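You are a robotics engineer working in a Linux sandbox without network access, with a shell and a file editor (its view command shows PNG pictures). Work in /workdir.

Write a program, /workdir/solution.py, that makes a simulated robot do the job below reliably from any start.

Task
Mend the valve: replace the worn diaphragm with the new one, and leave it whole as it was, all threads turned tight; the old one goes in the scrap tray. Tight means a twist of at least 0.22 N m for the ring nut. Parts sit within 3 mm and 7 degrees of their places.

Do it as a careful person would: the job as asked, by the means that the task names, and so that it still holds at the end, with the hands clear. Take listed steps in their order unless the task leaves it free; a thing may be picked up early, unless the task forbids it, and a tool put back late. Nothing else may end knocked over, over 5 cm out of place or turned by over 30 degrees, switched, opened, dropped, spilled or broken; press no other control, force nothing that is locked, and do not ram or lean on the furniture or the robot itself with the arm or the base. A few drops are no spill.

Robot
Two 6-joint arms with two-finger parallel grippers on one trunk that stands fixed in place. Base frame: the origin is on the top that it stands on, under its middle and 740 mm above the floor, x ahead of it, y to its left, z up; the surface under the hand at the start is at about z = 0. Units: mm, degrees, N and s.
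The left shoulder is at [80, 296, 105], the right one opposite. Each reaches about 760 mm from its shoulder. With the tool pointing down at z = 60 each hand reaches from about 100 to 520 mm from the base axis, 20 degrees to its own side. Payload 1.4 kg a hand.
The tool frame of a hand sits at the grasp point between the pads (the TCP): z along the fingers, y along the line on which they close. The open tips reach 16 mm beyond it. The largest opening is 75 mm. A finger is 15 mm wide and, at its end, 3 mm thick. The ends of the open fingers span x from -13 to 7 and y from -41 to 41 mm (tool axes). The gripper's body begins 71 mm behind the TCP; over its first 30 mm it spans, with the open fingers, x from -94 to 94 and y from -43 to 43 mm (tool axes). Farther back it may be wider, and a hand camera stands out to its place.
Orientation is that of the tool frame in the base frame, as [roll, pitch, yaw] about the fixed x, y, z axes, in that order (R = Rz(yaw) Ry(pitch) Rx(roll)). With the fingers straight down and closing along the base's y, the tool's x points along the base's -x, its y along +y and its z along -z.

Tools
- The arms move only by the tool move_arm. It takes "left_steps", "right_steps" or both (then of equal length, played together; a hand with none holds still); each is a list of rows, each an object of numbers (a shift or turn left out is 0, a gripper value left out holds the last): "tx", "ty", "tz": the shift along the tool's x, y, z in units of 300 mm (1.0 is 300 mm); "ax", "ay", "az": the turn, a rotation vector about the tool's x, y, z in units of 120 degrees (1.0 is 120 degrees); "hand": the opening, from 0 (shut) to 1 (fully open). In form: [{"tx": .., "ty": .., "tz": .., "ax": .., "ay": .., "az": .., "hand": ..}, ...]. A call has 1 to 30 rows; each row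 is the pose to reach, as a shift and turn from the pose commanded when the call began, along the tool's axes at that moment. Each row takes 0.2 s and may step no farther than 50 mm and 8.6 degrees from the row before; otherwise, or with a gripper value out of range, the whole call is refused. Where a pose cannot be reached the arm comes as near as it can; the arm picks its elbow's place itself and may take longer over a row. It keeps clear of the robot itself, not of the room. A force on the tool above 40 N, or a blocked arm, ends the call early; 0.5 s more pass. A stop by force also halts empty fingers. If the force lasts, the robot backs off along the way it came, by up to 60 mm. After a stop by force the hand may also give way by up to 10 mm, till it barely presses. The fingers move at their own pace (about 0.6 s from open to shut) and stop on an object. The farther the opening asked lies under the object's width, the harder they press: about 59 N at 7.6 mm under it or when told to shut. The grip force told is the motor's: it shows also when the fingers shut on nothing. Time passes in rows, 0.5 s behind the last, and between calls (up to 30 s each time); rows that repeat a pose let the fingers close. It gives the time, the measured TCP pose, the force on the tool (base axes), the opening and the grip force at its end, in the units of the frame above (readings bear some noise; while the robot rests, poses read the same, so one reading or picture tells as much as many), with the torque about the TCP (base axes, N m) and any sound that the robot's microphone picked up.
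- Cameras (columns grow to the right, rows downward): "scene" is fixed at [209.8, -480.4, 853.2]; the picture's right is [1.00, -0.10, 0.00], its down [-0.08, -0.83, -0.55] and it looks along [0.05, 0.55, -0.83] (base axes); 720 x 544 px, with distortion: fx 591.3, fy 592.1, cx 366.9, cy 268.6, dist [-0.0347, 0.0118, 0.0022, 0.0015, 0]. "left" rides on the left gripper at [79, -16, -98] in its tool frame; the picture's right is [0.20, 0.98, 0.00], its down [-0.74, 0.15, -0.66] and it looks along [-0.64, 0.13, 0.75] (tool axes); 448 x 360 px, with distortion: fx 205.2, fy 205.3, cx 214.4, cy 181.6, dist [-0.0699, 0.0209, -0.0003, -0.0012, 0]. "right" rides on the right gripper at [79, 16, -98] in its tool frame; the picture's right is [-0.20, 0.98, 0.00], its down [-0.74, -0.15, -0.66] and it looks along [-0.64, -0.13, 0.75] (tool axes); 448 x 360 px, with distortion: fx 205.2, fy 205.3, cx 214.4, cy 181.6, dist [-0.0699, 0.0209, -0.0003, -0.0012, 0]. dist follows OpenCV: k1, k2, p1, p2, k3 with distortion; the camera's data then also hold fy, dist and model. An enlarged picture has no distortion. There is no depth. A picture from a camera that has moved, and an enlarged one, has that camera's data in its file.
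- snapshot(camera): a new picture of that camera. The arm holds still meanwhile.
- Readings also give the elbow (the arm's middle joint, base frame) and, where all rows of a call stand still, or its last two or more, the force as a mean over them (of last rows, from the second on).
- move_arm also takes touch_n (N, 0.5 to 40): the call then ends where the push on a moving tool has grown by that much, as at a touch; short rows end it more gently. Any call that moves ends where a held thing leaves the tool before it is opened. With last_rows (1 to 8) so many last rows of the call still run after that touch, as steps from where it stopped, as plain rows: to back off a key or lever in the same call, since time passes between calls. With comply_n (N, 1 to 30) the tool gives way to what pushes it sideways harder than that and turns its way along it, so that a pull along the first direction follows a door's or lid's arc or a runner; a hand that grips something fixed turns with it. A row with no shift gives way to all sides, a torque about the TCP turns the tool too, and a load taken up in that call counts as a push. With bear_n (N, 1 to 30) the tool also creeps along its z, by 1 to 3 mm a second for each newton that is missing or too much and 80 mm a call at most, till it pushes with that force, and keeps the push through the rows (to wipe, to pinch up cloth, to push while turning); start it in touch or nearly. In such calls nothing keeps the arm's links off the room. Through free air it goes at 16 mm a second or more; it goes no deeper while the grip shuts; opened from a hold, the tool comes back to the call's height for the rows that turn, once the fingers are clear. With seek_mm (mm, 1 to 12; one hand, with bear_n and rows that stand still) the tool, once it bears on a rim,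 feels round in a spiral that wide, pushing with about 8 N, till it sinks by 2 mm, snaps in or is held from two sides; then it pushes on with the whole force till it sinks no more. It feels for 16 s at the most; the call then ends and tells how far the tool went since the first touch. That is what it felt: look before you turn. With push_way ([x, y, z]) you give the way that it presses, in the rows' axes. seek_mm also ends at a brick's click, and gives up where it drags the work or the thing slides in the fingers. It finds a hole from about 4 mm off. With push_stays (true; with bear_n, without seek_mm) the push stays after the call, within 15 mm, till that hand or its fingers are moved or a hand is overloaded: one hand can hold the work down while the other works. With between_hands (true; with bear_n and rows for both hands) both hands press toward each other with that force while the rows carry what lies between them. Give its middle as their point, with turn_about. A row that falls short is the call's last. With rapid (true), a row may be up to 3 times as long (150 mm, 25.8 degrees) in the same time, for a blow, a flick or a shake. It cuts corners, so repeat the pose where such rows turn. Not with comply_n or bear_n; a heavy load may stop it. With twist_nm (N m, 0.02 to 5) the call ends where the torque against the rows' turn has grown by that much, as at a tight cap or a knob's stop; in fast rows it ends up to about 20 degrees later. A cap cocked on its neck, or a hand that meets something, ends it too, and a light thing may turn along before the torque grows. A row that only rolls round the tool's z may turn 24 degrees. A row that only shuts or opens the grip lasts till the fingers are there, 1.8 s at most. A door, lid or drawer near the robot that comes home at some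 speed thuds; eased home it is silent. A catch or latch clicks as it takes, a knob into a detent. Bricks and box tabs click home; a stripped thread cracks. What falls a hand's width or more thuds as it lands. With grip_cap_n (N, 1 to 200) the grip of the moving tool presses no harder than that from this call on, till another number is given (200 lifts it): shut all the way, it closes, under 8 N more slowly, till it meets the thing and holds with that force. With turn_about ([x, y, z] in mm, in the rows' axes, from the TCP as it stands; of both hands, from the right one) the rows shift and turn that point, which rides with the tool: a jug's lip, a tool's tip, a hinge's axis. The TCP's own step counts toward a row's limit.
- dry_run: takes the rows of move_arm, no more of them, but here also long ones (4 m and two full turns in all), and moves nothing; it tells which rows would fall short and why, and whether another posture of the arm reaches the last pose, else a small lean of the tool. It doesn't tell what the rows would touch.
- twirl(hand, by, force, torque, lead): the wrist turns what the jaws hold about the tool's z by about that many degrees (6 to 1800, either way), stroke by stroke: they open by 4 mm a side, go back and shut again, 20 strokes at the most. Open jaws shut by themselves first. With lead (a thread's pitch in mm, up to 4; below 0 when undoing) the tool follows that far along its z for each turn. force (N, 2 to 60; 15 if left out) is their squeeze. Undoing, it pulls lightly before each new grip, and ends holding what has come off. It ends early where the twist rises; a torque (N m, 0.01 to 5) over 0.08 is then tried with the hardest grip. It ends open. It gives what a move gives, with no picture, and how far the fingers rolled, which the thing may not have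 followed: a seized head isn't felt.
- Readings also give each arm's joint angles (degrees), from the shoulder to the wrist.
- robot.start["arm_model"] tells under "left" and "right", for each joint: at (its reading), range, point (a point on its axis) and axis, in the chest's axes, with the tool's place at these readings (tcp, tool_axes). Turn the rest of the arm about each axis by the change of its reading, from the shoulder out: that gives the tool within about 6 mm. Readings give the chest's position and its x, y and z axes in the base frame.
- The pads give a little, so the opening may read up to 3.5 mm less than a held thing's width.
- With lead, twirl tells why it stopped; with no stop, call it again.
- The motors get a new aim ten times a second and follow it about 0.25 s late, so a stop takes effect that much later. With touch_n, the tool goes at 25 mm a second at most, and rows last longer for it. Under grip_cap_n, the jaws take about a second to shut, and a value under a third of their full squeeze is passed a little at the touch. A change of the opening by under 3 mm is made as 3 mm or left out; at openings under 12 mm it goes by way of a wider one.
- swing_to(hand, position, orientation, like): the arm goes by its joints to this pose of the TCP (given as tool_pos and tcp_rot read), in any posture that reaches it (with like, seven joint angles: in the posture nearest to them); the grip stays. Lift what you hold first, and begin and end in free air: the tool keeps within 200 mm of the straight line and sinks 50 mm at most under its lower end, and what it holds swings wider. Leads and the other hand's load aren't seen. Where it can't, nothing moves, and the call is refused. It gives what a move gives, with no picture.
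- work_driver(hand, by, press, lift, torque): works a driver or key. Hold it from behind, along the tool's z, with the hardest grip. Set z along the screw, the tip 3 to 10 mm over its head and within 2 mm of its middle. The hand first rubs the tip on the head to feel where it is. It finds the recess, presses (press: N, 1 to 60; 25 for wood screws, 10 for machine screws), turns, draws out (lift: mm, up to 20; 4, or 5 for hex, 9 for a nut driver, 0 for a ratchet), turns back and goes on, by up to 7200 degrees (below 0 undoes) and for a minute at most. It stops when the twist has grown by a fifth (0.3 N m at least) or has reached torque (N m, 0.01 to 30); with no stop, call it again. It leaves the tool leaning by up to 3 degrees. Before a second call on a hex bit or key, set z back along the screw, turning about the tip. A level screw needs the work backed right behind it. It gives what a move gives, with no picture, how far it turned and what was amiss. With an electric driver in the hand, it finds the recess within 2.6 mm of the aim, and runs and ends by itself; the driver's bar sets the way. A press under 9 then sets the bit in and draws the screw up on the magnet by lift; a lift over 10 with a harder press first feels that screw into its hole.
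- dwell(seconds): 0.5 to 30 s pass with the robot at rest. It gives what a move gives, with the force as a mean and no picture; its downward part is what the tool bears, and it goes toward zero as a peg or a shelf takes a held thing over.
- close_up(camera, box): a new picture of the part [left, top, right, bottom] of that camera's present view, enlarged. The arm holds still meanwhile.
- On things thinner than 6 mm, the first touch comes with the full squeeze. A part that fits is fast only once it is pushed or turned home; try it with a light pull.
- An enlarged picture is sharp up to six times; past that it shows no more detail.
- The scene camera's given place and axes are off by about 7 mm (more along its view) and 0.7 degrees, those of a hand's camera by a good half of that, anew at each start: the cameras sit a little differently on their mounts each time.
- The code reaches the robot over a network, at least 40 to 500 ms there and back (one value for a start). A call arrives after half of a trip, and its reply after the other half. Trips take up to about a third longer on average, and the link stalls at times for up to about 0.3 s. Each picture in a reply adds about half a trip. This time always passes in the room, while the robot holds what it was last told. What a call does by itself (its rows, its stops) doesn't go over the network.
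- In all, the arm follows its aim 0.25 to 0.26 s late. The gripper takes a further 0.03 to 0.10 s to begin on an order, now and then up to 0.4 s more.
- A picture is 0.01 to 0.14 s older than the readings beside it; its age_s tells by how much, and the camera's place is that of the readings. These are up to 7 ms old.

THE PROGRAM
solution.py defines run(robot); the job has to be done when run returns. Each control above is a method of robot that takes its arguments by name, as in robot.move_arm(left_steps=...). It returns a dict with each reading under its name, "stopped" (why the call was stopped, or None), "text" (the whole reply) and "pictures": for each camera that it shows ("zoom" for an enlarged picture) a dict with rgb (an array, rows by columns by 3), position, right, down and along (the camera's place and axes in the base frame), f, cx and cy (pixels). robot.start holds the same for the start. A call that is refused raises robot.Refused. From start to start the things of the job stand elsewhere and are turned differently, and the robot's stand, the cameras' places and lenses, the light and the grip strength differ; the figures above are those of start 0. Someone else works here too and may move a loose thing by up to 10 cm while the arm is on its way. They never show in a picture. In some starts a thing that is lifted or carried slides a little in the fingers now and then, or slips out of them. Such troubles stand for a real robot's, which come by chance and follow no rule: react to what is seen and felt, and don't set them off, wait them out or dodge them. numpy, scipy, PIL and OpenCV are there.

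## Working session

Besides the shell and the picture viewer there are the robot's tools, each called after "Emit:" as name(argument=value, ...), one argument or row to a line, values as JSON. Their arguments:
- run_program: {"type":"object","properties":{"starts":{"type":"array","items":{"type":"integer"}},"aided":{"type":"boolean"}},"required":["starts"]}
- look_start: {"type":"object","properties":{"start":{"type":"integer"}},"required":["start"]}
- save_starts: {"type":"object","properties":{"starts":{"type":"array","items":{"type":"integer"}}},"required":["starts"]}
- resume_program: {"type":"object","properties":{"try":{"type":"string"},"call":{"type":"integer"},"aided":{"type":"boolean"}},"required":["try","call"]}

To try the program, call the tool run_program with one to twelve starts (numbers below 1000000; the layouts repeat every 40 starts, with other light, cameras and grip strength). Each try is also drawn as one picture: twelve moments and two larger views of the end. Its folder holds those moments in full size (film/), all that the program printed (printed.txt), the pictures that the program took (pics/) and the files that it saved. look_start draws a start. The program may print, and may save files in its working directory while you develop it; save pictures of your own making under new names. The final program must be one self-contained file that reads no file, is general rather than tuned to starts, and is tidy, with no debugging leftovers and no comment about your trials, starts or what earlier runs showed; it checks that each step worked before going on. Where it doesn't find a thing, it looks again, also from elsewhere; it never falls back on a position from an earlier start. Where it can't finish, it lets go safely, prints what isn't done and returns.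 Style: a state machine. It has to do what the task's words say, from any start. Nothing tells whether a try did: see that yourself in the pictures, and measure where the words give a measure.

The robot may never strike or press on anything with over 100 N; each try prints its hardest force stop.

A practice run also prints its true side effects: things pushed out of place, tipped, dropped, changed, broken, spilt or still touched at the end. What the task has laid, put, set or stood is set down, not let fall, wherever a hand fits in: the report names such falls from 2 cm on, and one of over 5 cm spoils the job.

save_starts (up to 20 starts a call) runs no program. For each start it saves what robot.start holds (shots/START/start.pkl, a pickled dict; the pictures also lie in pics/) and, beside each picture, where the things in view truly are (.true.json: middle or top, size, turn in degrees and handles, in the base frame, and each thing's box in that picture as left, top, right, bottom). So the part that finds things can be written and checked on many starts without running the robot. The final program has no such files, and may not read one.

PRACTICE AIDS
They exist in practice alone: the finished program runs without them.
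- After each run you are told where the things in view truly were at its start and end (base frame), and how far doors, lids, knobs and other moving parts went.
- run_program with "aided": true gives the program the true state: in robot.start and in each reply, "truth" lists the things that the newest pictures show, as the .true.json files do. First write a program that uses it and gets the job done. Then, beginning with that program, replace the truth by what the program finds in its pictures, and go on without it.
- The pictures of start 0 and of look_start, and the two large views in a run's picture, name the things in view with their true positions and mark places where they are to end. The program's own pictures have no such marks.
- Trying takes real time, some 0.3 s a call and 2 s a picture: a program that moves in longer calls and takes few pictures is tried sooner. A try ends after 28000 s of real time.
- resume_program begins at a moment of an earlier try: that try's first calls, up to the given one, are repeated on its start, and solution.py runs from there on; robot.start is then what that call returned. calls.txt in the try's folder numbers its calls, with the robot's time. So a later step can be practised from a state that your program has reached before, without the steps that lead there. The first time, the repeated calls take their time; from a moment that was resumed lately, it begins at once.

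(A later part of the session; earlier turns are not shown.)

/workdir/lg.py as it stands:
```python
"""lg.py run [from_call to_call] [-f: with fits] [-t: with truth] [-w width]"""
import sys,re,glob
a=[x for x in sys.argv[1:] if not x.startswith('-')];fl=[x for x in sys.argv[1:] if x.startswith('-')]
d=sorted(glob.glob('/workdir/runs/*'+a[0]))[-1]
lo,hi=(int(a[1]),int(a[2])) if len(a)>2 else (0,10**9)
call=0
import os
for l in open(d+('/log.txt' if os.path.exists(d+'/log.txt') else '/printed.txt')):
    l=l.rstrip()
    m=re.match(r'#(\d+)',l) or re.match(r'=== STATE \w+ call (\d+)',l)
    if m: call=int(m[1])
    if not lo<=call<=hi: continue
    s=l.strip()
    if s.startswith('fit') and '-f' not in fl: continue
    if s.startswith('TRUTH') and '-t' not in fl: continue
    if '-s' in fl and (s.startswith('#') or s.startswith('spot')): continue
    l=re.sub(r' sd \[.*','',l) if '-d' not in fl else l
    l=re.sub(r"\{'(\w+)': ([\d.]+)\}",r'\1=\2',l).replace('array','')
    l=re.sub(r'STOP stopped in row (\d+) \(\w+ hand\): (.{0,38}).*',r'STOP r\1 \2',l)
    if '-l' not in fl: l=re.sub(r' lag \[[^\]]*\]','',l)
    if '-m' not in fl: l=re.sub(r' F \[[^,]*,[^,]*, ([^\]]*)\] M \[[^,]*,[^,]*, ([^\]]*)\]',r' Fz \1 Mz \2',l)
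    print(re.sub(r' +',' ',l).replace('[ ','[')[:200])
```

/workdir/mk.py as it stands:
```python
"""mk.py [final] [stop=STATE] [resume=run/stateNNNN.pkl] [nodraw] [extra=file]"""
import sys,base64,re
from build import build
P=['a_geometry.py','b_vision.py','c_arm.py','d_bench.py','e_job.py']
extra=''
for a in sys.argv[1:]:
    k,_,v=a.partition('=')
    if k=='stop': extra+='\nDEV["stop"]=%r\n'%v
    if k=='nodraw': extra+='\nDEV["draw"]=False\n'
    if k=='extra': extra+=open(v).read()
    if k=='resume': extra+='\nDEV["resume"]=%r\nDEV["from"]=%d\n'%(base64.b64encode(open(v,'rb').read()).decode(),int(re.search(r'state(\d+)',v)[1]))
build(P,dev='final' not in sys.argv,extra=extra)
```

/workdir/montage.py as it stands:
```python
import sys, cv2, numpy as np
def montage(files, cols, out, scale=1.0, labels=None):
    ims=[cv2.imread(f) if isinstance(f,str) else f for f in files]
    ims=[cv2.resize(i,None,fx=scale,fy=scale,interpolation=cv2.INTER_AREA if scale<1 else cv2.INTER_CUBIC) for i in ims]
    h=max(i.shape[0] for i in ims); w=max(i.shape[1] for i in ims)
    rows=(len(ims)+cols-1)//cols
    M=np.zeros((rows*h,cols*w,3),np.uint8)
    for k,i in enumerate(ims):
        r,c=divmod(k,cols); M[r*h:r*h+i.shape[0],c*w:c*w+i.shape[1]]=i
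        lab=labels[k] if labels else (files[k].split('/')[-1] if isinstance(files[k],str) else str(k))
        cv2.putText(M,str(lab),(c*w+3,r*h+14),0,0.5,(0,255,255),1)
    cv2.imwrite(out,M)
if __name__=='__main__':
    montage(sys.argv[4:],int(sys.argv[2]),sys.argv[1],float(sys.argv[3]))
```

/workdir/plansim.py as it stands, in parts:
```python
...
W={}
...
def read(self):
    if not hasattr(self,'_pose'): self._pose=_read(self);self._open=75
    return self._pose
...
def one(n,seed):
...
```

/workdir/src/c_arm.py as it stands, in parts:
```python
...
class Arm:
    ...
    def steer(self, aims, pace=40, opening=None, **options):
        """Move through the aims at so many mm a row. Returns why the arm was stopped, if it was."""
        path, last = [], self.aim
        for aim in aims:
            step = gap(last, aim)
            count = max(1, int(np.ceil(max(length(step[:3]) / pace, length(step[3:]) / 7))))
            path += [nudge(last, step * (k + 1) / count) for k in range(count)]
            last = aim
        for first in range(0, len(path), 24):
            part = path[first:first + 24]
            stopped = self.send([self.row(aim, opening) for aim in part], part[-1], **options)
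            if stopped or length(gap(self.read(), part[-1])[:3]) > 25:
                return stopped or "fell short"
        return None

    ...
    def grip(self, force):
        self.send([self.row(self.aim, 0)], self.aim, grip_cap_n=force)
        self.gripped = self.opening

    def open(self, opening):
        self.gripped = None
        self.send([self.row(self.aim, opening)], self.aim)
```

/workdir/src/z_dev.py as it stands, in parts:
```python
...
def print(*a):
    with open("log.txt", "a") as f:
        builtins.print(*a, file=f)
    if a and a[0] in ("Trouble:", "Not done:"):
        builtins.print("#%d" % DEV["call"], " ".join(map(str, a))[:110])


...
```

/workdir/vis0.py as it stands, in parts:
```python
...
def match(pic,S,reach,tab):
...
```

```bash
cd /workdir && awk '/STATE FIT_DIAPHRAGM/{c++} c>=1 && c<=2' runs/031_start221/log.txt | grep -v "  fit " | head -24 | cut -c1-250; grep -B6 -A8 "Trouble" runs/031_start225/log.txt | grep -v "  fit " | cut -c1-330; grep -h "   things" runs/031_start225/log.txt; python3 lg.py 031_start213 60 330 -t -s | grep "STATE\|air cyl" | awk '{k=$NF} /STATE/||k!=p{print} {p=k}' | cut -c1-80 | head -40;  python3 montage.py view/m.png 3 0.8 $(ls runs/031_start213/fit*check_hold.jpg | sed -n '1p;$p') $(ls runs/031_start213/fit*spot.jpg | sed -n '14p')
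```

```text
=== STATE FIT_DIAPHRAGM call 176 real 378 error [('right', array([-0. ,  0.9, -0.4,  0.1,  0.7,  0.3])), ('left', array([-0. , -0. , -0.8,  1.9, -1.4,  0. ]))]
#178 [253] r go<cross<travel n24 : at [ 203.4 -242.1   70.4] lag [-5.2  0.8 -3.4  0.1  0.9  0.6] F [2.6, 0.3, 1.5] M [0.02, -0.01, -0.07] w 29.9 g 0.1  
#179 [254] r go<cross<travel n4 : at [ 165.3 -228.7   68.6] lag [-2.1  0.2 -1.3 -0.   0.7  0.8] F [1.3, 0.7, 2.0] M [-0.01, -0.03, -0.07] w 29.9 g 0.1  
#218 [262] r go<cross<travel n6 : at [ 145.7 -241.9   65.3] lag [ 2.2  1.8  2.1 -0.4 -0.2 -0.1] F [0.6, -1.6, -3.1] M [0.1, -0.03, 0.07] w 29.9 g 0.1  
Trouble: the new diaphragm cannot be reached
#265 [269] r open<free_hand<free_hands n1 : at [ 145.8 -241.7   65.1] lag [ 1.7  1.3  2.  -0.1 -0.3 -0.2] F [-0.4, -1.5, -1.2] M [0.03, 0.0, -0.01] w 43.7 g 0.0  
#266 [271] r shift<free_hand<free_hands n9 : at [ 146.1 -241.1  127.4] lag [ 1.4  0.7 44.6  0.3 -0.5 -0.3] F [1.4, -1.4, -1.5] M [0.03, -0.01, 0.0] w 43.7 g 0.2  ['right hand out of reach, approached as far as the arm can: row 6 (row 6: joint 4 at it
#267 [272] l open<free_hand<free_hands n1 : at [182.5 444.2 190.6] lag [-0.5  1.6 -0.6 -0.1  0.2 -0.2] F [0.1, -0.6, 1.1] M [-0.01, 0.02, 0.06] w 75.0 g 0.0  
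#268 [273] l shift<free_hand<free_hands n1 : at [182.5 444.2 190.6] lag [-0.5  1.6 -0.6 -0.1  0.2 -0.2] F [-0.5, -0.7, -0.1] M [0.0, -0.02, 0.02] w 75.0 g 0.1  
=== STATE FIT_DIAPHRAGM call 268 real 440 error [('right', array([-0. ,  0.9, -0.4,  0.1,  0.7,  0.3])), ('left', array([-0. , -0. , -0.8,  1.9, -1.4,  0. ]))]
#303 [282] r go<cross<travel n16 : at [ 144.7 -239.4   84.3] lag [-0.8  0.9 -1.7  0.3 -0.2 -0.8] F [1.6, 1.5, 1.8] M [-0.04, 0.05, 0.08] w 29.0 g 0.1  
#304 [282] r go<cross<travel n1 : at [ 145.6 -239.1   70.3] lag [-1.7  0.6 -2.6  0.   0.4 -0.7] F [0.1, 1.4, 1.8] M [-0.05, 0.05, 0.05] w 29.0 g 0.0  
#307 [285] r go<pick<fetch n6 {'touch_n': 15}: at [ 143.2 -238.7   42.2] lag [-2.3  0.3 -2.4  0.1  0.4 -0.5] F [1.1, 0.1, 2.2] M [-0.06, 0.02, 0.06] w 29.0 g 0.1  
#309 [286] r shift<pick<fetch n3 {'touch_n': 15}: at [ 140.5 -238.5   26.8] lag [-1.8  1.  -1.4  0.1  0.3 -0.4] F [1.0, -1.7, 1.1] M [-0.08, 0.03, 0.01] w 29.0 g 0.1  
#310 [288] r grip<pick<fetch n1 {'grip_cap_n': 25}: at [ 139.8 -237.4   26.5] lag [-1.1 -0.1 -1.1  0.   0.4 -0.2] F [2.3, -1.1, 1.9] M [0.03, 0.01, 0.03] w 13.1 g 21.7  
        TRUTH new diaphragm ([145.0, -239.0, 40.0], 0) 122.0
#311 [289] r shift<pick<fetch n4 : at [ 137.2 -238.7   54.1] lag [ 1.5  1.2  3.3  0.2 -0.1 -0.3] F [0.1, -0.6, -3.1] M [0.02, -0.07, 0.02] w 13.1 g 21.1  
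     note hold [0.82] [-0.48  0.04  0.21 -0.07  0.64  0.  ] 0 0
        TRUTH new diaphragm ([211.0, -99.0, 99.0], 1) 179.0
#313 [292] r go<cross<travel n11 : at [ 207.8 -102.7  112.5] lag [ 0.4 -0.1  0.3 -0.5  0.1  0.5] F [-3.0, -3.6, -2.5] M [0.06, -0.06, -0.08] w 13.1 g 20.8  
        TRUTH new diaphragm ([212.0, -98.0, 97.0], 1) 179.0
#314 [293] r go<cross<travel n1 : at [ 208.4 -101.2  111.2] lag [-0.2 -1.6 -3.5 -0.6  0.1  0.6] F [-0.4, -0.5, 0.8] M [-0.02, 0.09, -0.05] w 13.1 g 21.3  
     note hold [0.9] [ 0.  0.  0.  0. -0. -0.] 0 0
        TRUTH new diaphragm ([210.0, -100.0, 86.0], 1) 180.0
        TRUTH worn diaphragm ([248.0, -181.0, 17.0], 1) -119.0
#158 [259] l bear<set_down<scrap n10 {'bear_n': 3, 'push_way': [0.47591546255737327, 0.012109531780122942, 0.8794076595861945]}: at [ 249.5 -177.    34.2] lag [-1.4  4.1 12.2  1.7  0.5 -0.1] F [1.0, -1.1, 4.6] M [0.13, 0.03, 0.01] w 13.0 g 23.3  
     note stands [ 1.78 -5.08  0.21 -1.72 -0.49  0.08]
        TRUTH worn diaphragm ([248.0, -181.0, 17.0], 0) -119.0
#159 [261] l open<let_go<set_down n1 : at [ 250. -177.   35.] lag [-0.8  0.9  2.   1.1  0.3 -0.1] F [0.6, -0.2, 1.3] M [0.02, 0.01, 0.01] w 22.9 g 0.1  
#160 [263] l shift<let_go<set_down n6 : at [ 248.  -171.5   57.9] lag [ 1.2 -4.6 26.1 -1.2 -0.5  0.1] F [-0.7, 2.7, -2.6] M [-0.05, -0.03, -0.02] w 22.9 g 0.1  
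Trouble: the left arm was stopped: fell short
#162 [264] l open<free_hand<free_hands n1 : at [ 247.6 -171.6   59.8] lag [ 0.5 -0.4  1.1 -0.8 -0.4  0.1] F [-0.9, 2.0, -2.2] M [-0.04, 0.01, -0.01] w 36.9 g 0.0  
#163 [267] l shift<free_hand<free_hands n10 : at [ 247.8 -174.8  181.2] lag [  0.3   2.8 -10.2   0.8   0.2   0.3] F [-1.3, 5.0, -2.1] M [-0.08, -0.03, -0.11] w 36.9 g 0.0  
#164 [268] r open<free_hand<free_hands n1 : at [ 180.7 -446.2  190.1] lag [ 1.5  0.7 -0.1 -0.  -0.  -0. ] F [0.5, -0.2, -0.2] M [-0.02, 0.02, -0.02] w 75.0 g 0.1  
#165 [269] r shift<free_hand<free_hands n1 : at [ 180.7 -446.2  190.1] lag [ 1.5  0.7 -0.1 -0.  -0.   0. ] F [0.1, 0.6, 0.2] M [-0.01, 0.01, -0.02] w 75.0 g 0.2  
=== STATE SCRAP_DIAPHRAGM call 165 real 393 error [('left', array([-1. ,  4.9,  0.4,  1.1, -0.2,  0.1])), ('right', array([0., 0., 0., 0., 0., 0.]))]
Done: worn diaphragm in the scrap tray
=== STATE FIT_DIAPHRAGM call 166 real 395 error [('left', array([-1. ,  4.9,  0.4,  1.1, -0.2,  0.1])), ('right', array([0., 0., 0., 0., 0., 0.]))]
#168 [275] l go<cross<travel n13 : at [410.8 -26.3  79.5] lag [ 2.1  2.3 -2.3  0.6  0.1  0.8] F [-2.1, 0.2, -0.3] M [-0.05, -0.02, 0.0] w 29.1 g 0.0  
   things [('valve body', array([312., 104.,   0.]), 1), ('scrap tray', array([ 252., -175.,    2.]), 51), ('new diaphragm', array([416., -25.,   3.]), 0)]
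 TRUTH air cylinder ([309.0, -198.0, 107.0], 0) -76.0
 TRUTH air cylinder ([310.0, -200.0, 107.0], 0) -74.0
=== STATE LIFT_CYLINDER call 106 real 273 error [('right', ([1.6, -6.4, -0.8, -2
 TRUTH air cylinder ([309.0, -200.0, 121.0], 0) -75.0
 TRUTH air cylinder ([226.0, -37.0, 66.0], 2) -37.0
 TRUTH air cylinder ([228.0, -34.0, 37.0], 0) -36.0
Done: air cylinder taken off
=== STATE LIFT_PISTON call 125 real 332 error [('right', ([0.3, -5. , -2.4, -3.2
=== STATE SCRAP_DIAPHRAGM call 142 real 376 error [('right', ([1. , -5. , -2.7, 
=== STATE FIT_DIAPHRAGM call 161 real 413 error [('right', ([0.9, -5.8, -2.6, -3
=== STATE FIT_PISTON call 185 real 454 error [('right', ([0.7, -5.1, -2.7, -3.3,
=== STATE CHECK_SPRING call 213 real 526 error [('right', ([0.2, -5.2, -2.3, -3.
=== STATE FIT_CYLINDER call 217 real 531 error [('right', ([0.2, -5.3, -2.1, -3.
 TRUTH air cylinder ([224.0, -38.0, 55.0], 2) -36.0
 TRUTH air cylinder ([306.0, -198.0, 189.0], 1) -73.0
 TRUTH air cylinder ([309.0, -199.0, 171.0], 2) -74.0
Done: air cylinder fitted
=== STATE TIGHTEN_NUT call 245 real 605 error [('right', ([0.2, -5.3, -2.3, -3.2
=== STATE WITHDRAW call 302 real 804 error [('right', ([1.2, -5.3, -0.5, -2.4, 1
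```

View /workdir/view/m.png

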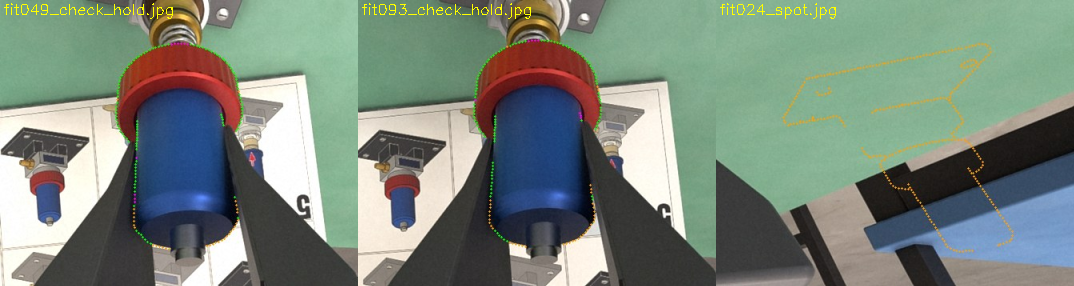

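```bash
cd /workdir && sed -i 's/part\[-1\])\[:3\]) > 25:/part[-1])[:3]) > 32:/' src/c_arm.py && grep -n "> 32" src/c_arm.py; (OMP_NUM_THREADS=1 python3 plansim.py 9:13 > /tmp/ps2.txt 2>&1 &) ; sleep 570; cat /tmp/ps1.txt /tmp/ps2.txt | cut -c1-420 | grep -v "None \[\]  {}\|skipped"
```

```text
160:            if stopped or length(gap(self.read(), part[-1])[:3]) > 32:
```

```bash
cd /workdir && sleep 420; cat /tmp/ps1.txt /tmp/ps2.txt | cut -c1-420 | grep -v "None \[\]  {}"; pgrep -f plansim
```

```text
12 skipped
33 skipped
34 skipped
35 skipped
8206
```

```bash
cd /workdir && pkill -f plansim; cat > /tmp/q.py <<'EOF'
exec(open('/workdir/plansim.py').read().split("if __name__")[0])
for n,s in ((21,1),(21,2),(15,1),(7,3),(25,4),(25,1)):
    one(n,s);builtins.print(n,s,W['moved'],W['picks'],W['job'].state)
EOF
python3 /tmp/q.py; python3 mk.py extra=drop.py
```

```text
21 1 ('new diaphragm', array([ 144., -238.]), array([ 224., -196.])) 7 State.DONE
21 2 ('new diaphragm', array([ 147., -238.]), array([  99., -199.])) 7 State.DONE
15 1 ('new diaphragm', array([ 212., -334.]), array([ 184., -427.])) 7 State.DONE
7 3 ('piston', array([240.,  50.]), array([326.,  28.])) 7 State.DONE
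25 4 ('air cylinder', array([350., 240.]), array([408., 249.])) 7 State.DONE
25 1 ('new diaphragm', array([412., -34.]), array([437.,  -2.])) 7 State.DONE
```

Emit:
run_program(
  starts=[241,242,243,244,245,246,247,248,249,250,251,254],
  aided=true,
)

```text
start 241: the program ran to its end; ended at 387 s after 276 calls; force stops 0; side effects: none; picture: runs/032_start241/film.png
truly, at the start (base frame, mm): new diaphragm middle [240.0, -72.0, 13.0], turned -49.0 degrees; air cylinder middle [310.0, 100.0, 107.0], turned -90.0 degrees; ring nut middle [310.0, 100.0, 72.0], turned -90.0 degrees; scrap tray top [309.0, -184.0, 4.0], turned -15.0 degrees; scrap tray middle [309.0, -184.0, 16.0], turned -15.0 degrees; leaflet middle [638.0, -16.0, 133.0], turned -103.0 degrees
truly, at the end (base frame, mm): new diaphragm middle [240.0, -72.0, 13.0], turned -49.0 degrees; valve piston middle [309.0, 100.0, 91.0], turned -89.0 degrees; return spring middle [309.0, 100.0, 112.0], turned -89.0 degrees; air cylinder middle [171.0, 68.0, 25.0], turned -70.0 degrees; ring nut middle [170.0, 68.0, 26.0], turned -147.0 degrees; worn diaphragm middle [309.0, 100.0, 75.0], turned -90.0 degrees; scrap tray middle [309.0, -184.0, 16.0], turned -15.0 degrees
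#119 Trouble: the left arm was stopped: its hold is lost
#156 Trouble: the air cylinder is not found
#193 Trouble: the air cylinder is not found
#230 Trouble: the air cylinder is not found
#266 Trouble: the air cylinder is not found
#276 Not done: air cylinder taken off; piston and spring taken out; worn diaphragm in the scrap tray; new diaphragm

start 242: the program ran to its end; ended at 786 s after 435 calls; force stops 0; side effects: none; picture: runs/032_start242/film.png
truly, at the start (base frame, mm): new diaphragm middle [424.0, -264.0, 13.0], turned 122.0 degrees; air cylinder middle [310.0, -150.0, 107.0], turned -90.0 degrees; ring nut middle [310.0, -150.0, 72.0], turned -90.0 degrees; scrap tray top [370.0, -480.0, 4.0], turned -90.0 degrees; scrap tray middle [370.0, -480.0, 16.0], turned -90.0 degrees; leaflet middle [617.0, -185.0, 133.0], turned -86.0 degrees
truly, at the end (base frame, mm): new diaphragm middle [311.0, -150.0, 75.0], turned 149.0 degrees; valve piston middle [311.0, -151.0, 91.0], turned -88.0 degrees; return spring middle [311.0, -150.0, 112.0], turned -89.0 degrees; air cylinder middle [311.0, -150.0, 107.0], turned -45.0 degrees; ring nut middle [310.0, -150.0, 72.0], turned -17.0 degrees; worn diaphragm middle [373.0, -485.0, 17.0], turned -154.0 degrees; scrap tray top [370.0, -480.0, 4.0], turned -90.0 degrees; scrap tray middle [370.0, -480.0, 16.0], turned -90.0 degrees
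#122 Trouble: the right arm was stopped: its hold is lost
#272 Trouble: the right arm was stopped: its hold is lost
#311 Trouble: the air cylinder has left the fingers

start 243: the program ran to its end; ended at 308 s after 292 calls; force stops 0; side effects: none; picture: runs/032_start243/film.png
truly, at the start (base frame, mm): new diaphragm middle [217.0, -481.0, 13.0], turned -56.0 degrees; air cylinder middle [260.0, -200.0, 107.0], turned -90.0 degrees; ring nut middle [260.0, -200.0, 72.0], turned -90.0 degrees; scrap tray top [303.0, -357.0, 4.0], turned 147.0 degrees; scrap tray middle [303.0, -357.0, 16.0], turned 147.0 degrees; leaflet middle [537.0, -268.0, 133.0], turned -90.0 degrees
truly, at the end (base frame, mm): new diaphragm middle [217.0, -481.0, 13.0], turned -56.0 degrees; valve piston middle [259.0, -200.0, 91.0], turned -90.0 degrees; return spring middle [259.0, -200.0, 112.0], turned -90.0 degrees; air cylinder middle [236.0, -53.0, 26.0], turned 71.0 degrees; ring nut middle [237.0, -49.0, 26.0], turned -1.0 degrees; worn diaphragm middle [260.0, -200.0, 75.0], turned -90.0 degrees; scrap tray top [303.0, -357.0, 4.0], turned 147.0 degrees; scrap tray middle [303.0, -357.0, 16.0], turned 147.0 degrees; leaflet middle [537.0, -268.0, 133.0], turned -90.0 degrees
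#129 Trouble: the right arm was stopped: its hold is lost
#169 Trouble: the air cylinder is not found
#208 Trouble: the air cylinder is not found
#245 Trouble: the air cylinder is not found
#282 Trouble: the air cylinder is not found
#292 Not done: air cylinder taken off; piston and spring taken out; worn diaphragm in the scrap tray; new diaphragm

start 244: the program ran to its end; ended at 470 s after 419 calls; force stops 0; side effects: none; picture: runs/032_start244/film.png
truly, at the start (base frame, mm): new diaphragm middle [372.0, 75.0, 13.0], turned 92.0 degrees; air cylinder middle [310.0, 200.0, 107.0], turned -90.0 degrees; ring nut middle [310.0, 200.0, 72.0], turned -90.0 degrees; scrap tray top [370.0, -130.0, 4.0], turned -90.0 degrees; scrap tray middle [370.0, -130.0, 16.0], turned -90.0 degrees; leaflet middle [568.0, 63.0, 133.0], turned -91.0 degrees
truly, at the end (base frame, mm): new diaphragm middle [224.0, 298.0, 13.0], turned 82.0 degrees; valve piston middle [315.0, 248.0, 33.0], turned 68.0 degrees; return spring middle [329.0, 291.0, 18.0], turned 29.0 degrees; air cylinder middle [328.0, 287.0, 24.0], turned 37.0 degrees; ring nut middle [317.0, 256.0, 36.0], turned -23.0 degrees; worn diaphragm middle [373.0, -135.0, 17.0], turned -123.0 degrees; scrap tray top [370.0, -130.0, 4.0], turned -90.0 degrees; scrap tray middle [370.0, -130.0, 16.0], turned -90.0 degrees
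#216 Trouble: the left arm was stopped: the held thing left the tool
#257 Trouble: the left arm was stopped: its hold is lost
#299 Trouble: the air cylinder is not found
#336 Trouble: the air cylinder is not found
#372 Trouble: the air cylinder is not found
#409 Trouble: the air cylinder is not found
#419 Not done: air cylinder fitted; ring nut tight; hands clear

start 245: the program ran to its end; ended at 228 s after 180 calls; force stops 0; side effects: none; picture: runs/032_start245/film.png
truly, at the start (base frame, mm): new diaphragm middle [291.0, -360.0, 13.0], turned -79.0 degrees; air cylinder middle [310.0, -150.0, 107.0], turned -90.0 degrees; ring nut middle [310.0, -150.0, 72.0], turned -90.0 degrees; scrap tray top [370.0, -480.0, 4.0], turned -90.0 degrees; leaflet middle [519.0, -116.0, 133.0], turned -84.0 degrees; scrap tray middle [370.0, -480.0, 16.0], turned -90.0 degrees
truly, at the end (base frame, mm): new diaphragm middle [291.0, -360.0, 13.0], turned -79.0 degrees; valve piston middle [303.0, -74.0, 15.0], turned -104.0 degrees; return spring middle [293.0, -100.0, 18.0], turned 162.0 degrees; air cylinder middle [168.0, -79.0, 37.0], turned -55.0 degrees; ring nut middle [167.0, -79.0, 9.0], turned 32.0 degrees; worn diaphragm middle [309.0, -150.0, 75.0], turned -89.0 degrees; scrap tray top [370.0, -480.0, 4.0], turned -90.0 degrees; scrap tray middle [370.0, -480.0, 16.0], turned -90.0 degrees
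#144 Trouble: the right arm was stopped: its hold is lost
#152 Trouble: the piston cannot be reached
#158 Trouble: the piston cannot be reached
#164 Trouble: the piston cannot be reached
#170 Trouble: the piston cannot be reached
#180 Not done: piston and spring taken out; worn diaphragm in the scrap tray; new diaphragm fitted; piston fitted;

start 246: the program ran to its end; ended at 433 s after 365 calls; force stops 0; side effects: none; picture: runs/032_start246/film.png
truly, at the start (base frame, mm): new diaphragm middle [173.0, -31.0, 13.0], turned -64.0 degrees; air cylinder middle [160.0, -150.0, 107.0], turned -90.0 degrees; ring nut middle [160.0, -150.0, 72.0], turned -90.0 degrees; scrap tray top [220.0, -480.0, 4.0], turned -90.0 degrees; leaflet middle [448.0, -116.0, 133.0], turned -102.0 degrees; scrap tray middle [220.0, -480.0, 16.0], turned -90.0 degrees
truly, at the end (base frame, mm): new diaphragm middle [161.0, -150.0, 75.0], turned -11.0 degrees; valve piston middle [135.0, -25.0, 14.0], turned 3.0 degrees; return spring middle [144.0, -60.0, 14.0], turned 33.0 degrees; air cylinder middle [257.0, -56.0, 37.0], turned -134.0 degrees; ring nut middle [257.0, -56.0, 9.0], turned -45.0 degrees; worn diaphragm middle [219.0, -485.0, 17.0], turned 162.0 degrees; scrap tray top [220.0, -480.0, 4.0], turned -90.0 degrees; scrap tray middle [220.0, -480.0, 16.0], turned -90.0 degrees
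#151 Trouble: the right arm was stopped: its hold is lost
#193 Trouble: the right arm was stopped: its hold is lost
#235 Trouble: the right arm was stopped: its hold is lost
#265 Trouble: the piston is not found
#295 Trouble: the piston is not found
#325 Trouble: the piston is not found
#355 Trouble: the piston is not found
#365 Not done: piston fitted; spring in place; air cylinder fitted; ring nut tight; hands clear

start 247: the program ran to its end; ended at 602 s after 388 calls; force stops 0; side effects: none; picture: runs/032_start247/film.png
truly, at the start (base frame, mm): new diaphragm middle [97.0, 130.0, 13.0], turned 10.0 degrees; air cylinder middle [310.0, 200.0, 107.0], turned -90.0 degrees; ring nut middle [310.0, 200.0, 72.0], turned -90.0 degrees; scrap tray top [370.0, -130.0, 4.0], turned -90.0 degrees; scrap tray middle [370.0, -130.0, 16.0], turned -90.0 degrees; leaflet middle [610.0, 89.0, 133.0], turned -95.0 degrees
truly, at the end (base frame, mm): air cylinder middle [311.0, 200.0, 107.0], turned -84.0 degrees; ring nut middle [310.0, 200.0, 72.0], turned -68.0 degrees; worn diaphragm middle [371.0, -133.0, 17.0], turned -82.0 degrees; scrap tray top [370.0, -130.0, 4.0], turned -90.0 degrees; scrap tray middle [370.0, -130.0, 16.0], turned -90.0 degrees
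#168 Trouble: the left arm was stopped: its hold is lost
#208 Trouble: the left arm was stopped: its hold is lost
#254 Trouble: the left arm was stopped: its hold is lost

start 248: the program ran to its end; ended at 385 s after 285 calls; force stops 0; side effects: none; picture: runs/032_start248/film.png
truly, at the start (base frame, mm): new diaphragm middle [191.0, 74.0, 13.0], turned -155.0 degrees; air cylinder middle [310.0, 0.0, 107.0], turned -90.0 degrees; ring nut middle [310.0, 0.0, 72.0], turned -90.0 degrees; scrap tray top [248.0, -173.0, 4.0], turned -171.0 degrees; scrap tray middle [248.0, -173.0, 16.0], turned -171.0 degrees; leaflet middle [536.0, -65.0, 133.0], turned -110.0 degrees
truly, at the end (base frame, mm): new diaphragm middle [191.0, 74.0, 13.0], turned -155.0 degrees; valve piston middle [295.0, -6.0, 84.0], turned -76.0 degrees; return spring middle [200.0, -91.0, 10.0], turned 143.0 degrees; air cylinder middle [318.0, 167.0, 37.0], turned -49.0 degrees; ring nut middle [319.0, 167.0, 9.0], turned 32.0 degrees; worn diaphragm middle [311.0, 0.0, 80.0], turned -69.0 degrees; scrap tray top [248.0, -173.0, 4.0], turned -171.0 degrees; scrap tray middle [248.0, -173.0, 16.0], turned -171.0 degrees
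#124 Trouble: the left arm was stopped: its hold is lost
#163 Trouble: the left arm was stopped: its hold is lost
#190 Trouble: the piston is not found
#219 Trouble: the piston is not found
#247 Trouble: the piston is not found
#275 Trouble: the piston is not found
#285 Not done: piston and spring taken out; worn diaphragm in the scrap tray; new diaphragm fitted; piston fitted;

start 249: the program ran to its end; ended at 949 s after 771 calls; force stops 0; side effects: none; picture: runs/032_start249/film.png
truly, at the start (base frame, mm): new diaphragm middle [285.0, -277.0, 13.0], turned 99.0 degrees; air cylinder middle [210.0, -100.0, 107.0], turned -90.0 degrees; ring nut middle [210.0, -100.0, 72.0], turned -90.0 degrees; scrap tray top [270.0, -430.0, 4.0], turned -90.0 degrees; scrap tray middle [270.0, -430.0, 16.0], turned -90.0 degrees; leaflet middle [509.0, -42.0, 133.0], turned -72.0 degrees
truly, at the end (base frame, mm): new diaphragm middle [210.0, -100.0, 75.0], turned -100.0 degrees; valve piston middle [210.0, -100.0, 91.0], turned -90.0 degrees; return spring middle [210.0, -100.0, 112.0], turned -90.0 degrees; air cylinder middle [183.0, 24.0, 29.0], turned 69.0 degrees; worn diaphragm middle [270.0, -430.0, 17.0], turned -176.0 degrees; scrap tray top [270.0, -430.0, 4.0], turned -90.0 degrees; scrap tray middle [270.0, -430.0, 16.0], turned -90.0 degrees
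#119 Trouble: the air cylinder is held back
#144 Trouble: the right arm was stopped: its hold is lost
#236 Trouble: the right arm was stopped: its hold is lost
#318 Trouble: the right arm was stopped: its hold is lost
#460 Trouble: the air cylinder is not found
#582 Trouble: the air cylinder is not found
#683 Trouble: the air cylinder is not found
#762 Trouble: the air cylinder is not found
#771 Not done: air cylinder fitted; ring nut tight; hands clear

start 250: the program ran to its end; ended at 457 s after 367 calls; force stops 0; side effects: none; picture: runs/032_start250/film.png
truly, at the start (base frame, mm): new diaphragm middle [290.0, -225.0, 13.0], turned 112.0 degrees; air cylinder middle [310.0, -100.0, 107.0], turned -90.0 degrees; ring nut middle [310.0, -100.0, 72.0], turned -90.0 degrees; scrap tray top [370.0, -430.0, 4.0], turned -90.0 degrees; scrap tray middle [370.0, -430.0, 16.0], turned -90.0 degrees; leaflet middle [513.0, -94.0, 133.0], turned -95.0 degrees
truly, at the end (base frame, mm): new diaphragm middle [310.0, -101.0, 75.0], turned 130.0 degrees; air cylinder middle [170.0, -68.0, 37.0], turned -62.0 degrees; ring nut middle [170.0, -69.0, 9.0], turned 30.0 degrees; worn diaphragm middle [373.0, -433.0, 17.0], turned -152.0 degrees; scrap tray top [370.0, -430.0, 4.0], turned -90.0 degrees; scrap tray middle [370.0, -430.0, 16.0], turned -90.0 degrees
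#135 Trouble: the right arm was stopped: its hold is lost
#193 Trouble: the right arm was stopped: its hold is lost
#243 Trouble: the right arm was stopped: its hold is lost
#271 Trouble: the piston is not found
#300 Trouble: the piston is not found
#328 Trouble: the piston is not found
#357 Trouble: the piston is not found
#367 Not done: piston fitted; spring in place; air cylinder fitted; ring nut tight; hands clear

start 251: the program ran to its end; ended at 393 s after 279 calls; force stops 0; side effects: none; picture: runs/032_start251/film.png
truly, at the start (base frame, mm): new diaphragm middle [242.0, 14.0, 13.0], turned 103.0 degrees; air cylinder middle [310.0, 100.0, 107.0], turned -90.0 degrees; ring nut middle [310.0, 100.0, 72.0], turned -90.0 degrees; scrap tray top [346.0, -145.0, 4.0], turned -135.0 degrees; leaflet middle [486.0, 184.0, 133.0], turned -89.0 degrees; scrap tray middle [346.0, -145.0, 16.0], turned -135.0 degrees
truly, at the end (base frame, mm): valve piston middle [5.0, 61.0, 14.0], turned -152.0 degrees; return spring middle [199.0, 122.0, 10.0], turned 100.0 degrees; air cylinder middle [149.0, 82.0, 37.0], turned 179.0 degrees; ring nut middle [148.0, 82.0, 9.0], turned -90.0 degrees; worn diaphragm middle [310.0, 100.0, 75.0], turned -92.0 degrees; scrap tray middle [346.0, -145.0, 16.0], turned -135.0 degrees; leaflet middle [486.0, 184.0, 133.0], turned -89.0 degrees
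#118 Trouble: the left arm was stopped: its hold is lost
#161 Trouble: the left arm was stopped: its hold is lost
#188 Trouble: the piston is not found
#215 Trouble: the piston is not found
#242 Trouble: the piston is not found
#269 Trouble: the piston is not found
#279 Not done: piston and spring taken out; worn diaphragm in the scrap tray; new diaphragm fitted; piston fitted;

start 254: the program ran to its end; ended at 405 s after 274 calls; force stops 0; side effects: none; picture: runs/032_start254/film.png
truly, at the start (base frame, mm): new diaphragm middle [139.0, -24.0, 13.0], turned 77.0 degrees; air cylinder middle [310.0, 100.0, 107.0], turned -90.0 degrees; ring nut middle [310.0, 100.0, 72.0], turned -90.0 degrees; scrap tray top [372.0, -62.0, 4.0], turned -97.0 degrees; leaflet middle [584.0, 187.0, 133.0], turned -80.0 degrees; scrap tray middle [372.0, -62.0, 16.0], turned -97.0 degrees
truly, at the end (base frame, mm): new diaphragm middle [139.0, -24.0, 13.0], turned 77.0 degrees; valve piston middle [447.0, 347.0, 14.0], turned -123.0 degrees; return spring middle [269.0, 223.0, 14.0], turned 165.0 degrees; air cylinder middle [162.0, 98.0, 37.0], turned -117.0 degrees; ring nut middle [163.0, 99.0, 9.0], turned -23.0 degrees; worn diaphragm middle [309.0, 101.0, 75.0], turned -90.0 degrees
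#144 Trouble: the left arm was stopped: its hold is lost
#174 Trouble: the piston is not found
#204 Trouble: the piston is not found
#234 Trouble: the piston is not found
#264 Trouble: the piston is not found
#274 Not done: piston and spring taken out; worn diaphragm in the scrap tray; new diaphragm fitted; piston fitted;
```

```bash
cd /workdir && cat > slips.py <<'EOF'
import re,glob,sys,os,numpy as np
n=0
for r in sorted(sum((glob.glob('/workdir/runs/'+a+'_*') for a in sys.argv[1:]),[])):
    f=r+'/log.txt' if os.path.exists(r+'/log.txt') else r+'/printed.txt'
    L=open(f).read().split('\n');st=None;n+=1;last='';drop=-99;grip=None
    for i,l in enumerate(L):
        m=re.match(r'=== STATE (\w+)',l)
        if m: st=m[1]
        if l.startswith('DROP'): drop=i
        m=re.match(r'#(\d+) \[(\d+)\] \w (\S+) .*?at \[(.*?)\]',l)
        if m:
            last=(int(m[1]),int(m[2]),m[3],np.array(m[4].split(),float))
            if m[3].startswith('grip<pick'): grip=last
        ev=None
        if 'STOP' in l and ('left the' in l or 'slip' in l or 'held' in l) and i-drop>12: ev='OUT '+l[l.index('STOP'):][:110]
        if 'note hold' in l:
            g=re.findall(r'\[([^\]]*)\]',l);v=np.array(g[1].split(),float)
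            if (abs(v[2])>2 and abs(v[0])<0.5*abs(v[2])) or abs(v[4])>5: ev='slide %s'%v.round(1)
        if ev and grip: print(r[14:],st,'#%d'%last[0],last[2],'dt',last[1]-grip[1],'dxy %.0f dz %.0f'%(np.linalg.norm((last[3]-grip[3])[:2]),(last[3]-grip[3])[2]),ev)
print(n,'runs')
EOF
python3 slips.py 023 024 025 026 027 028 031 032 | cut -c1-230
```

```text
023_start103 FIT_PISTON #193 shift<pick<fetch dt 2 dxy 7 dz 17 slide [ -0.7  -0.2 -13.8  -0.7  -1.7   0. ]
023_start106 SCRAP_DIAPHRAGM #151 go<scrap<<lambda> dt 8 dxy 190 dz -12 slide [ 0.1 -0.2 -2.2 -0.1  0.2 -0. ]
023_start109 LIFT_CYLINDER #114 shift<glide<pick dt 8 dxy 0 dz 74 slide [ 3.  -0.5 -9.9 -0.6 -4.3  0. ]
023_start109 LIFT_PISTON #135 go<cross<travel dt 9 dxy 273 dz -47 slide [ 0.7  0.  -2.6 -0.2  0.1 -0. ]
023_start109 FIT_PISTON #194 settle<fit<<lambda> dt 9 dxy 275 dz 94 slide [-0.2 -0.1 -3.6 -0.1 -0.8 -0. ]
023_start111 LIFT_CYLINDER #115 shift<glide<pick dt 9 dxy 4 dz 80 OUT STOP stopped in row 5 (left hand): the held thing left the tool; the commanded pose is now the measured one 
025_start131 FIT_PISTON #195 go<cross<travel dt 4 dxy 144 dz 59 OUT STOP stopped in row 8 (left hand): the held thing left the tool; the commanded pose is now the measured one 
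025_start131 FIT_PISTON #209 go<cross<travel dt 6 dxy 186 dz 109 slide [-0.3 -0.1 -3.  -0.1 -0.3 -0. ]
026_start148 FIT_DIAPHRAGM #221 go<cross<travel dt 37 dxy 102 dz 91 slide [-2.3  0.   0.4  0.2  7.2  0. ]
026_start158 FIT_DIAPHRAGM #201 go<cross<travel dt 35 dxy 95 dz 90 slide [-2.6  0.   0.   0.1  8.3 -0. ]
027_start161 FIT_DIAPHRAGM #198 go<cross<travel dt 20 dxy 181 dz 88 slide [  2.5   0.4 -14.6   0.7  -0.8  -0. ]
027_start163 LIFT_CYLINDER #122 shift<glide<draw_out dt 7 dxy 1 dz 76 slide [  1.2   0.4 -11.4   0.4  -1.7  -0. ]
027_start163 LIFT_PISTON #151 go<cross<travel dt 12 dxy 190 dz -53 slide [ -3.1   0.  -10.1   0.2   0.5  -0. ]
027_start163 FIT_DIAPHRAGM #206 go<cross<travel dt 7 dxy 227 dz 86 slide [-0.3  0.2 -2.4  0.2 -1.5 -0. ]
027_start163 FIT_PISTON #253 go<cross<travel dt 17 dxy 194 dz 99 slide [ -0.5  -0.  -18.6  -0.    0.2  -0. ]
027_start165 LIFT_CYLINDER #124 shift<glide<draw_out dt 8 dxy 1 dz 75 slide [-8.2 -0.1 -7.9 -0.2  5.   0. ]
027_start170 LIFT_CYLINDER #120 shift<glide<draw_out dt 6 dxy 1 dz 59 OUT STOP stopped in row 5 (right hand): the held thing left the tool; the commanded pose is now the measured one 
027_start171 LIFT_PISTON #133 shift<glide<draw_out dt 4 dxy 2 dz 23 slide [  1.2  -0.1 -11.8  -0.3  -0.   -0. ]
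028_start171 FIT_PISTON #196 go<cross<travel dt 4 dxy 109 dz 27 OUT STOP stopped in row 6 (left hand): the held thing left the tool; the commanded pose is now the measured one 
031_start213 LIFT_PISTON #136 go<cross<travel dt 7 dxy 298 dz -51 slide [ 0.  -0.1 -3.6  0.2  0.2 -0. ]
031_start233 SCRAP_DIAPHRAGM #168 go<scrap<<lambda> dt 7 dxy 250 dz 43 slide [-0.4 -0.  -2.2 -0.1  0.2 -0. ]
032_start242 FIT_DIAPHRAGM #206 shift<glide<fit dt 23 dxy 164 dz 76 slide [-0.1  0.3 -5.3  0.2  3.3 -0. ]
032_start242 FIT_CYLINDER #349 shift<pick<fetch dt 2 dxy 5 dz 24 slide [-0.   0.7 -3.6  1.  -1.6  0. ]
032_start244 FIT_DIAPHRAGM #185 shift<glide<fit dt 12 dxy 142 dz 79 slide [-0.5 -0.2 -7.9 -0.2  0.7 -0. ]
032_start244 FIT_PISTON #216 settle<line_up<fit dt 9 dxy 175 dz 90 slide [ -0.7  -0.8 -13.4  -2.9   0.7   0. ]
032_start249 UNDO_NUT #140 roll<undo<<lambda> dt 34 dxy 33 dz -20 OUT STOP stopped in row 6 (right hand): the held thing left the tool; the commanded pose is now the measured one 
032_start249 FIT_DIAPHRAGM #264 go<cross<travel dt 6 dxy 101 dz 84 slide [-0.4  0.1 -4.7  0.2 -1.3  0. ]
85 runs
```

```bash
cd /workdir && grep -h DROP runs/032_*/log.txt | wc -l; for s in 249; do awk '/STATE LIFT_CYLINDER/{c++} c>=1' runs/032_start$s/log.txt | grep -v "  fit \|TRUTH \(valve\|return\|worn\|new\)" | head -75 | sed 's/ lag \[[^]]*\]//; s/ M \[[^]]*\]//; s/error .*//' | cut -c1-200; done
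```

```text
26
=== STATE LIFT_CYLINDER call 105 real 229 
#107 [158] r go<cross<travel n2 : at [210.3 -97.5 184.5] F [3.1, 3.5, 2.9] w 67.4 g 0.1  
#109 [162] r go<pick<fetch n13 {'touch_n': 15}: at [207.5 -99.2 124.3] F [-0.5, 2.5, 1.4] w 67.4 g 0.1  
#111 [163] r shift<pick<fetch n3 {'touch_n': 15}: at [ 209.3 -100.8  111.8] F [0.0, 2.3, 1.7] w 67.4 g 0.0  
        TRUTH air cylinder ([211.0, -101.0, 107.0], 0) -93.0
#112 [165] r grip<pick<fetch n1 {'grip_cap_n': 25}: at [ 208.8 -100.3  110.1] F [0.6, 0.2, -0.2] w 36.1 g 25.0  
        TRUTH air cylinder ([210.0, -101.0, 121.0], 0) -93.0
        TRUTH ring nut ([210.0, -100.0, 86.0], 0) -2.0
#113 [167] r shift<glide<draw_out n5 {'touch_n': 20}: at [ 208.2 -100.7  124. ] F [0.1, -1.3, -3.0] w 36.1 g 25.1  
DROP LIFT_CYLINDER air cylinder [209.9, -100.1, 145.6] valve [210. -98.]
        TRUTH air cylinder ([211.0, -101.0, 107.0], 0) -93.0
        TRUTH ring nut ([210.0, -100.0, 78.0], 0) -2.0
#115 [170] r shift<glide<draw_out n6 {'touch_n': 20}: at [ 208.9 -100.8  143.3] F [-2.1, -2.1, 0.0] w 36.0 g 22.5 STOP the held thing left the tool 
        TRUTH air cylinder ([210.0, -101.0, 107.0], 0) -93.0
#116 [172] r shift<glide<draw_out n5 {'touch_n': 12}: at [ 207.5 -101.1  143. ] F [-0.9, -3.8, 0.6] w 36.1 g 22.7 STOP stopped in row 5 (right hand): the force on the tool changed by as much as was as
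#117 [174] r bear<draw_out<pick n10 {'bear_n': 3, 'push_way': [0.26161651208126596, -0.003966169539407318, 0.9651637530002964]}: at [ 208.3 -101.5  142.8] F [1.5, 1.4, 7.0] w 36.1 g 23.0  
#118 [176] r open<let_go<draw_out n1 : at [ 207.9 -101.3  143.1] F [0.2, 0.4, -0.3] w 52.1 g 0.0  
#119 [178] r shift<let_go<draw_out n11 : at [ 209.4 -100.6  216.2] F [-1.0, -1.8, -3.4] w 52.1 g 0.0  
Trouble: the air cylinder is held back
#121 [180] r open<free_hand<free_hands n1 : at [ 209.5 -100.6  216.3] F [0.1, -1.1, -2.0] w 66.1 g 0.1  
#122 [180] r shift<free_hand<free_hands n1 : at [ 209.5 -100.6  216.3] F [-0.3, -1.5, -1.6] w 66.1 g 0.1  
#123 [181] l open<free_hand<free_hands n1 : at [181.5 447.4 188.4] F [-0.3, 0.5, -1.4] w 75.0 g 0.0  
#124 [182] l shift<free_hand<free_hands n1 : at [181.5 447.4 188.4] F [-0.3, -0.1, -0.7] w 75.0 g 0.0  
=== STATE UNDO_NUT call 124 real 265 
   things [('valve body', array([210., -98.,   0.]), 1), ('scrap tray', array([ 271., -434.,   -1.]), 90), ('new diaphragm', array([ 286., -273.,    1.]), 0)]
#126 [183] r go<cross<travel n3 : at [211.3 -97.7 192.9] F [3.0, 3.1, 3.5] w 75.0 g 0.0  
#127 [184] r go<cross<travel n1 : at [211.3 -98.1 182.2] F [2.2, 2.7, 2.3] w 75.0 g 0.1  
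#129 [188] r go<straddled<__enter__ n14 {'touch_n': 15}: at [209.3 -98.6 116.6] F [-0.8, -1.9, 0.7] w 75.0 g 0.0  
#131 [190] r shift<glide<straddled n4 {'touch_n': 15}: at [211.7 -98.4 103.5] F [0.6, -1.8, 1.2] w 75.0 g 0.0  
#132 [191] r shift<glide<straddled n4 {'touch_n': 15}: at [211.1 -98.3  90. ] F [0.9, -0.3, 2.1] w 75.0 g 0.0  
     note nut [209.85 -98.05  69.24] 0.37977866440124197
#136 [194] r roll<release<grip n6 : at [212.9 -95.4  86.9] F [1.1, 0.5, 1.6] w 75.0 g 0.0  
#137 [194] r settle<grip<undo n1 : at [211.2 -97.3  87.5] F [1.3, 2.9, -0.9] w 75.0 g 0.1  
#138 [195] r settle<grip<undo n1 : at [210.3 -98.1  87.3] F [1.8, 2.4, 0.4] w 75.0 g 0.0  
#139 [197] r grip<grip<undo n1 {'grip_cap_n': 40}: at [211.1 -98.4  87.1] F [2.4, 2.8, 1.2] w 53.0 g 39.1  
        TRUTH ring nut ([210.0, -100.0, 78.0], 0) -10.0
#140 [199] r roll<undo<<lambda> n6 : at [232.2 -76.9  89.6] F [2.1, -0.3, -0.6] w 13.7 g 0.1 STOP stopped in row 6 (right hand): the held thing left the tool; the commanded pose is now the measured on
        TRUTH ring nut ([210.0, -100.0, 78.0], 0) -17.0
#141 [200] r open<release<straddled n1 : at [235.3 -75.   90. ] F [0.7, -0.2, 0.2] w 72.4 g 0.1  
#142 [202] r go<straddled<__exit__ n6 : at [210.7 -99.9 113.6] F [-1.1, -3.1, -1.6] w 72.4 g 0.0  
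#143 [203] r roll<release<straddled n1 : at [210.2 -99.4 113.6] F [2.8, 0.0, 0.2] w 72.4 g 0.0  
#144 [204] r go<straddled<__exit__ n6 : at [210.1 -99.  181. ] F [1.8, 2.1, 1.7] w 72.4 g 0.0  
Trouble: the right arm was stopped: its hold is lost
#146 [205] r open<free_hand<free_hands n1 : at [210.2 -99.1 181.1] F [0.3, 0.3, -0.9] w 72.4 g 0.2  
#147 [206] r shift<free_hand<free_hands n1 : at [210.2 -99.  181.2] F [1.0, 0.0, -0.4] w 72.4 g 0.0  
#148 [207] l open<free_hand<free_hands n1 : at [181.5 447.4 188.4] F [0.1, -0.2, -0.1] w 75.0 g 0.0  
#149 [208] l shift<free_hand<free_hands n1 : at [181.5 447.4 188.4] F [1.1, 0.0, 0.0] w 75.0 g 0.1  
=== STATE UNDO_NUT call 149 real 297 
   things [('valve body', array([210., -98.,   0.]), 1), ('scrap tray', array([ 271., -434.,   -1.]), 90), ('new diaphragm', array([ 286., -273.,    1.]), 0)]
#151 [209] r go<cross<travel n2 : at [209.9 -98.9 181.7] F [1.1, 0.3, -0.6] w 72.4 g 0.0  
#153 [213] r go<straddled<__enter__ n14 {'touch_n': 15}: at [208.4 -98.  117.9] F [-5.0, -1.8, -0.2] w 72.4 g 0.1  
#155 [214] r shift<glide<straddled n4 {'touch_n': 15}: at [210.2 -97.6 105.5] F [0.2, 1.1, 2.6] w 72.4 g 0.2  
#156 [216] r shift<glide<straddled n5 {'touch_n': 15}: at [210.9 -97.3  88.4] F [-1.1, 0.8, 2.6] w 72.4 g 0.0  
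     note nut [209.85 -97.96  69.16] 0.3001760000601171
#160 [218] r roll<release<grip n5 : at [211.7 -96.8  85.8] F [3.0, 3.5, 1.3] w 72.4 g 0.0  
#161 [219] r settle<grip<undo n1 : at [211.1 -97.5  87.1] F [1.5, 1.7, -0.3] w 72.4 g 0.1  
#162 [221] r grip<grip<undo n1 {'grip_cap_n': 40}: at [210.4 -98.4  87.3] F [-0.3, 0.7, 0.2] w 53.3 g 39.1  
        TRUTH ring nut ([210.0, -100.0, 79.0], 2) 92.0
#163 [222] r roll<undo<<lambda> n6 : at [209.7 -97.1  88.1] F [-2.7, -2.6, 0.3] w 53.3 g 38.7  
        TRUTH air cylinder ([209.0, -101.0, 107.0], 0) -94.0
        TRUTH ring nut ([209.0, -102.0, 91.0], 2) 92.0
#164 [224] r shift<is_free<undo n3 : at [208.6 -98.9 100.6] F [-1.0, -3.1, -2.7] w 53.3 g 39.1  
     note rise 12.5
        TRUTH ring nut ([209.0, -102.0, 100.0], 2) 92.0
#165 [225] r shift<is_free<undo n2 : at [208.5 -98.8 108.9] F [-1.3, -2.4, -3.1] w 53.3 g 39.0  
        TRUTH ring nut ([209.0, -101.0, 83.0], 2) 92.0
#166 [226] r shift<is_free<undo n5 : at [209.  -98.1  92.2] F [-0.1, 0.1, 0.2] w 53.3 g 38.6  
        TRUTH air cylinder ([210.0, -100.0, 107.0], 0) -93.0
        TRUTH ring nut ([210.0, -100.0, 78.0], 0) 92.0
#167 [227] r open<release<straddled n1 : at [209.  -99.6  90.1] F [1.6, -0.4, 0.8] w 72.3 g 0.0  
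#168 [229] r go<straddled<__exit__ n4 : at [209.5 -98.9 109.9] F [-1.2, -2.2, -2.5] w 72.3 g 0.0  
#169 [230] r go<straddled<__exit__ n6 : at [210.5 -97.3 179.6] F [0.6, 0.5, -0.5] w 72.3 g 0.2  
Done: ring nut undone
=== STATE LIFT_CYLINDER call 169 real 329 
#171 [232] r go<cross<travel n2 : at [209.  -99.3 180.6] F [1.4, 2.2, -1.1] w 66.3 g 0.0  
```

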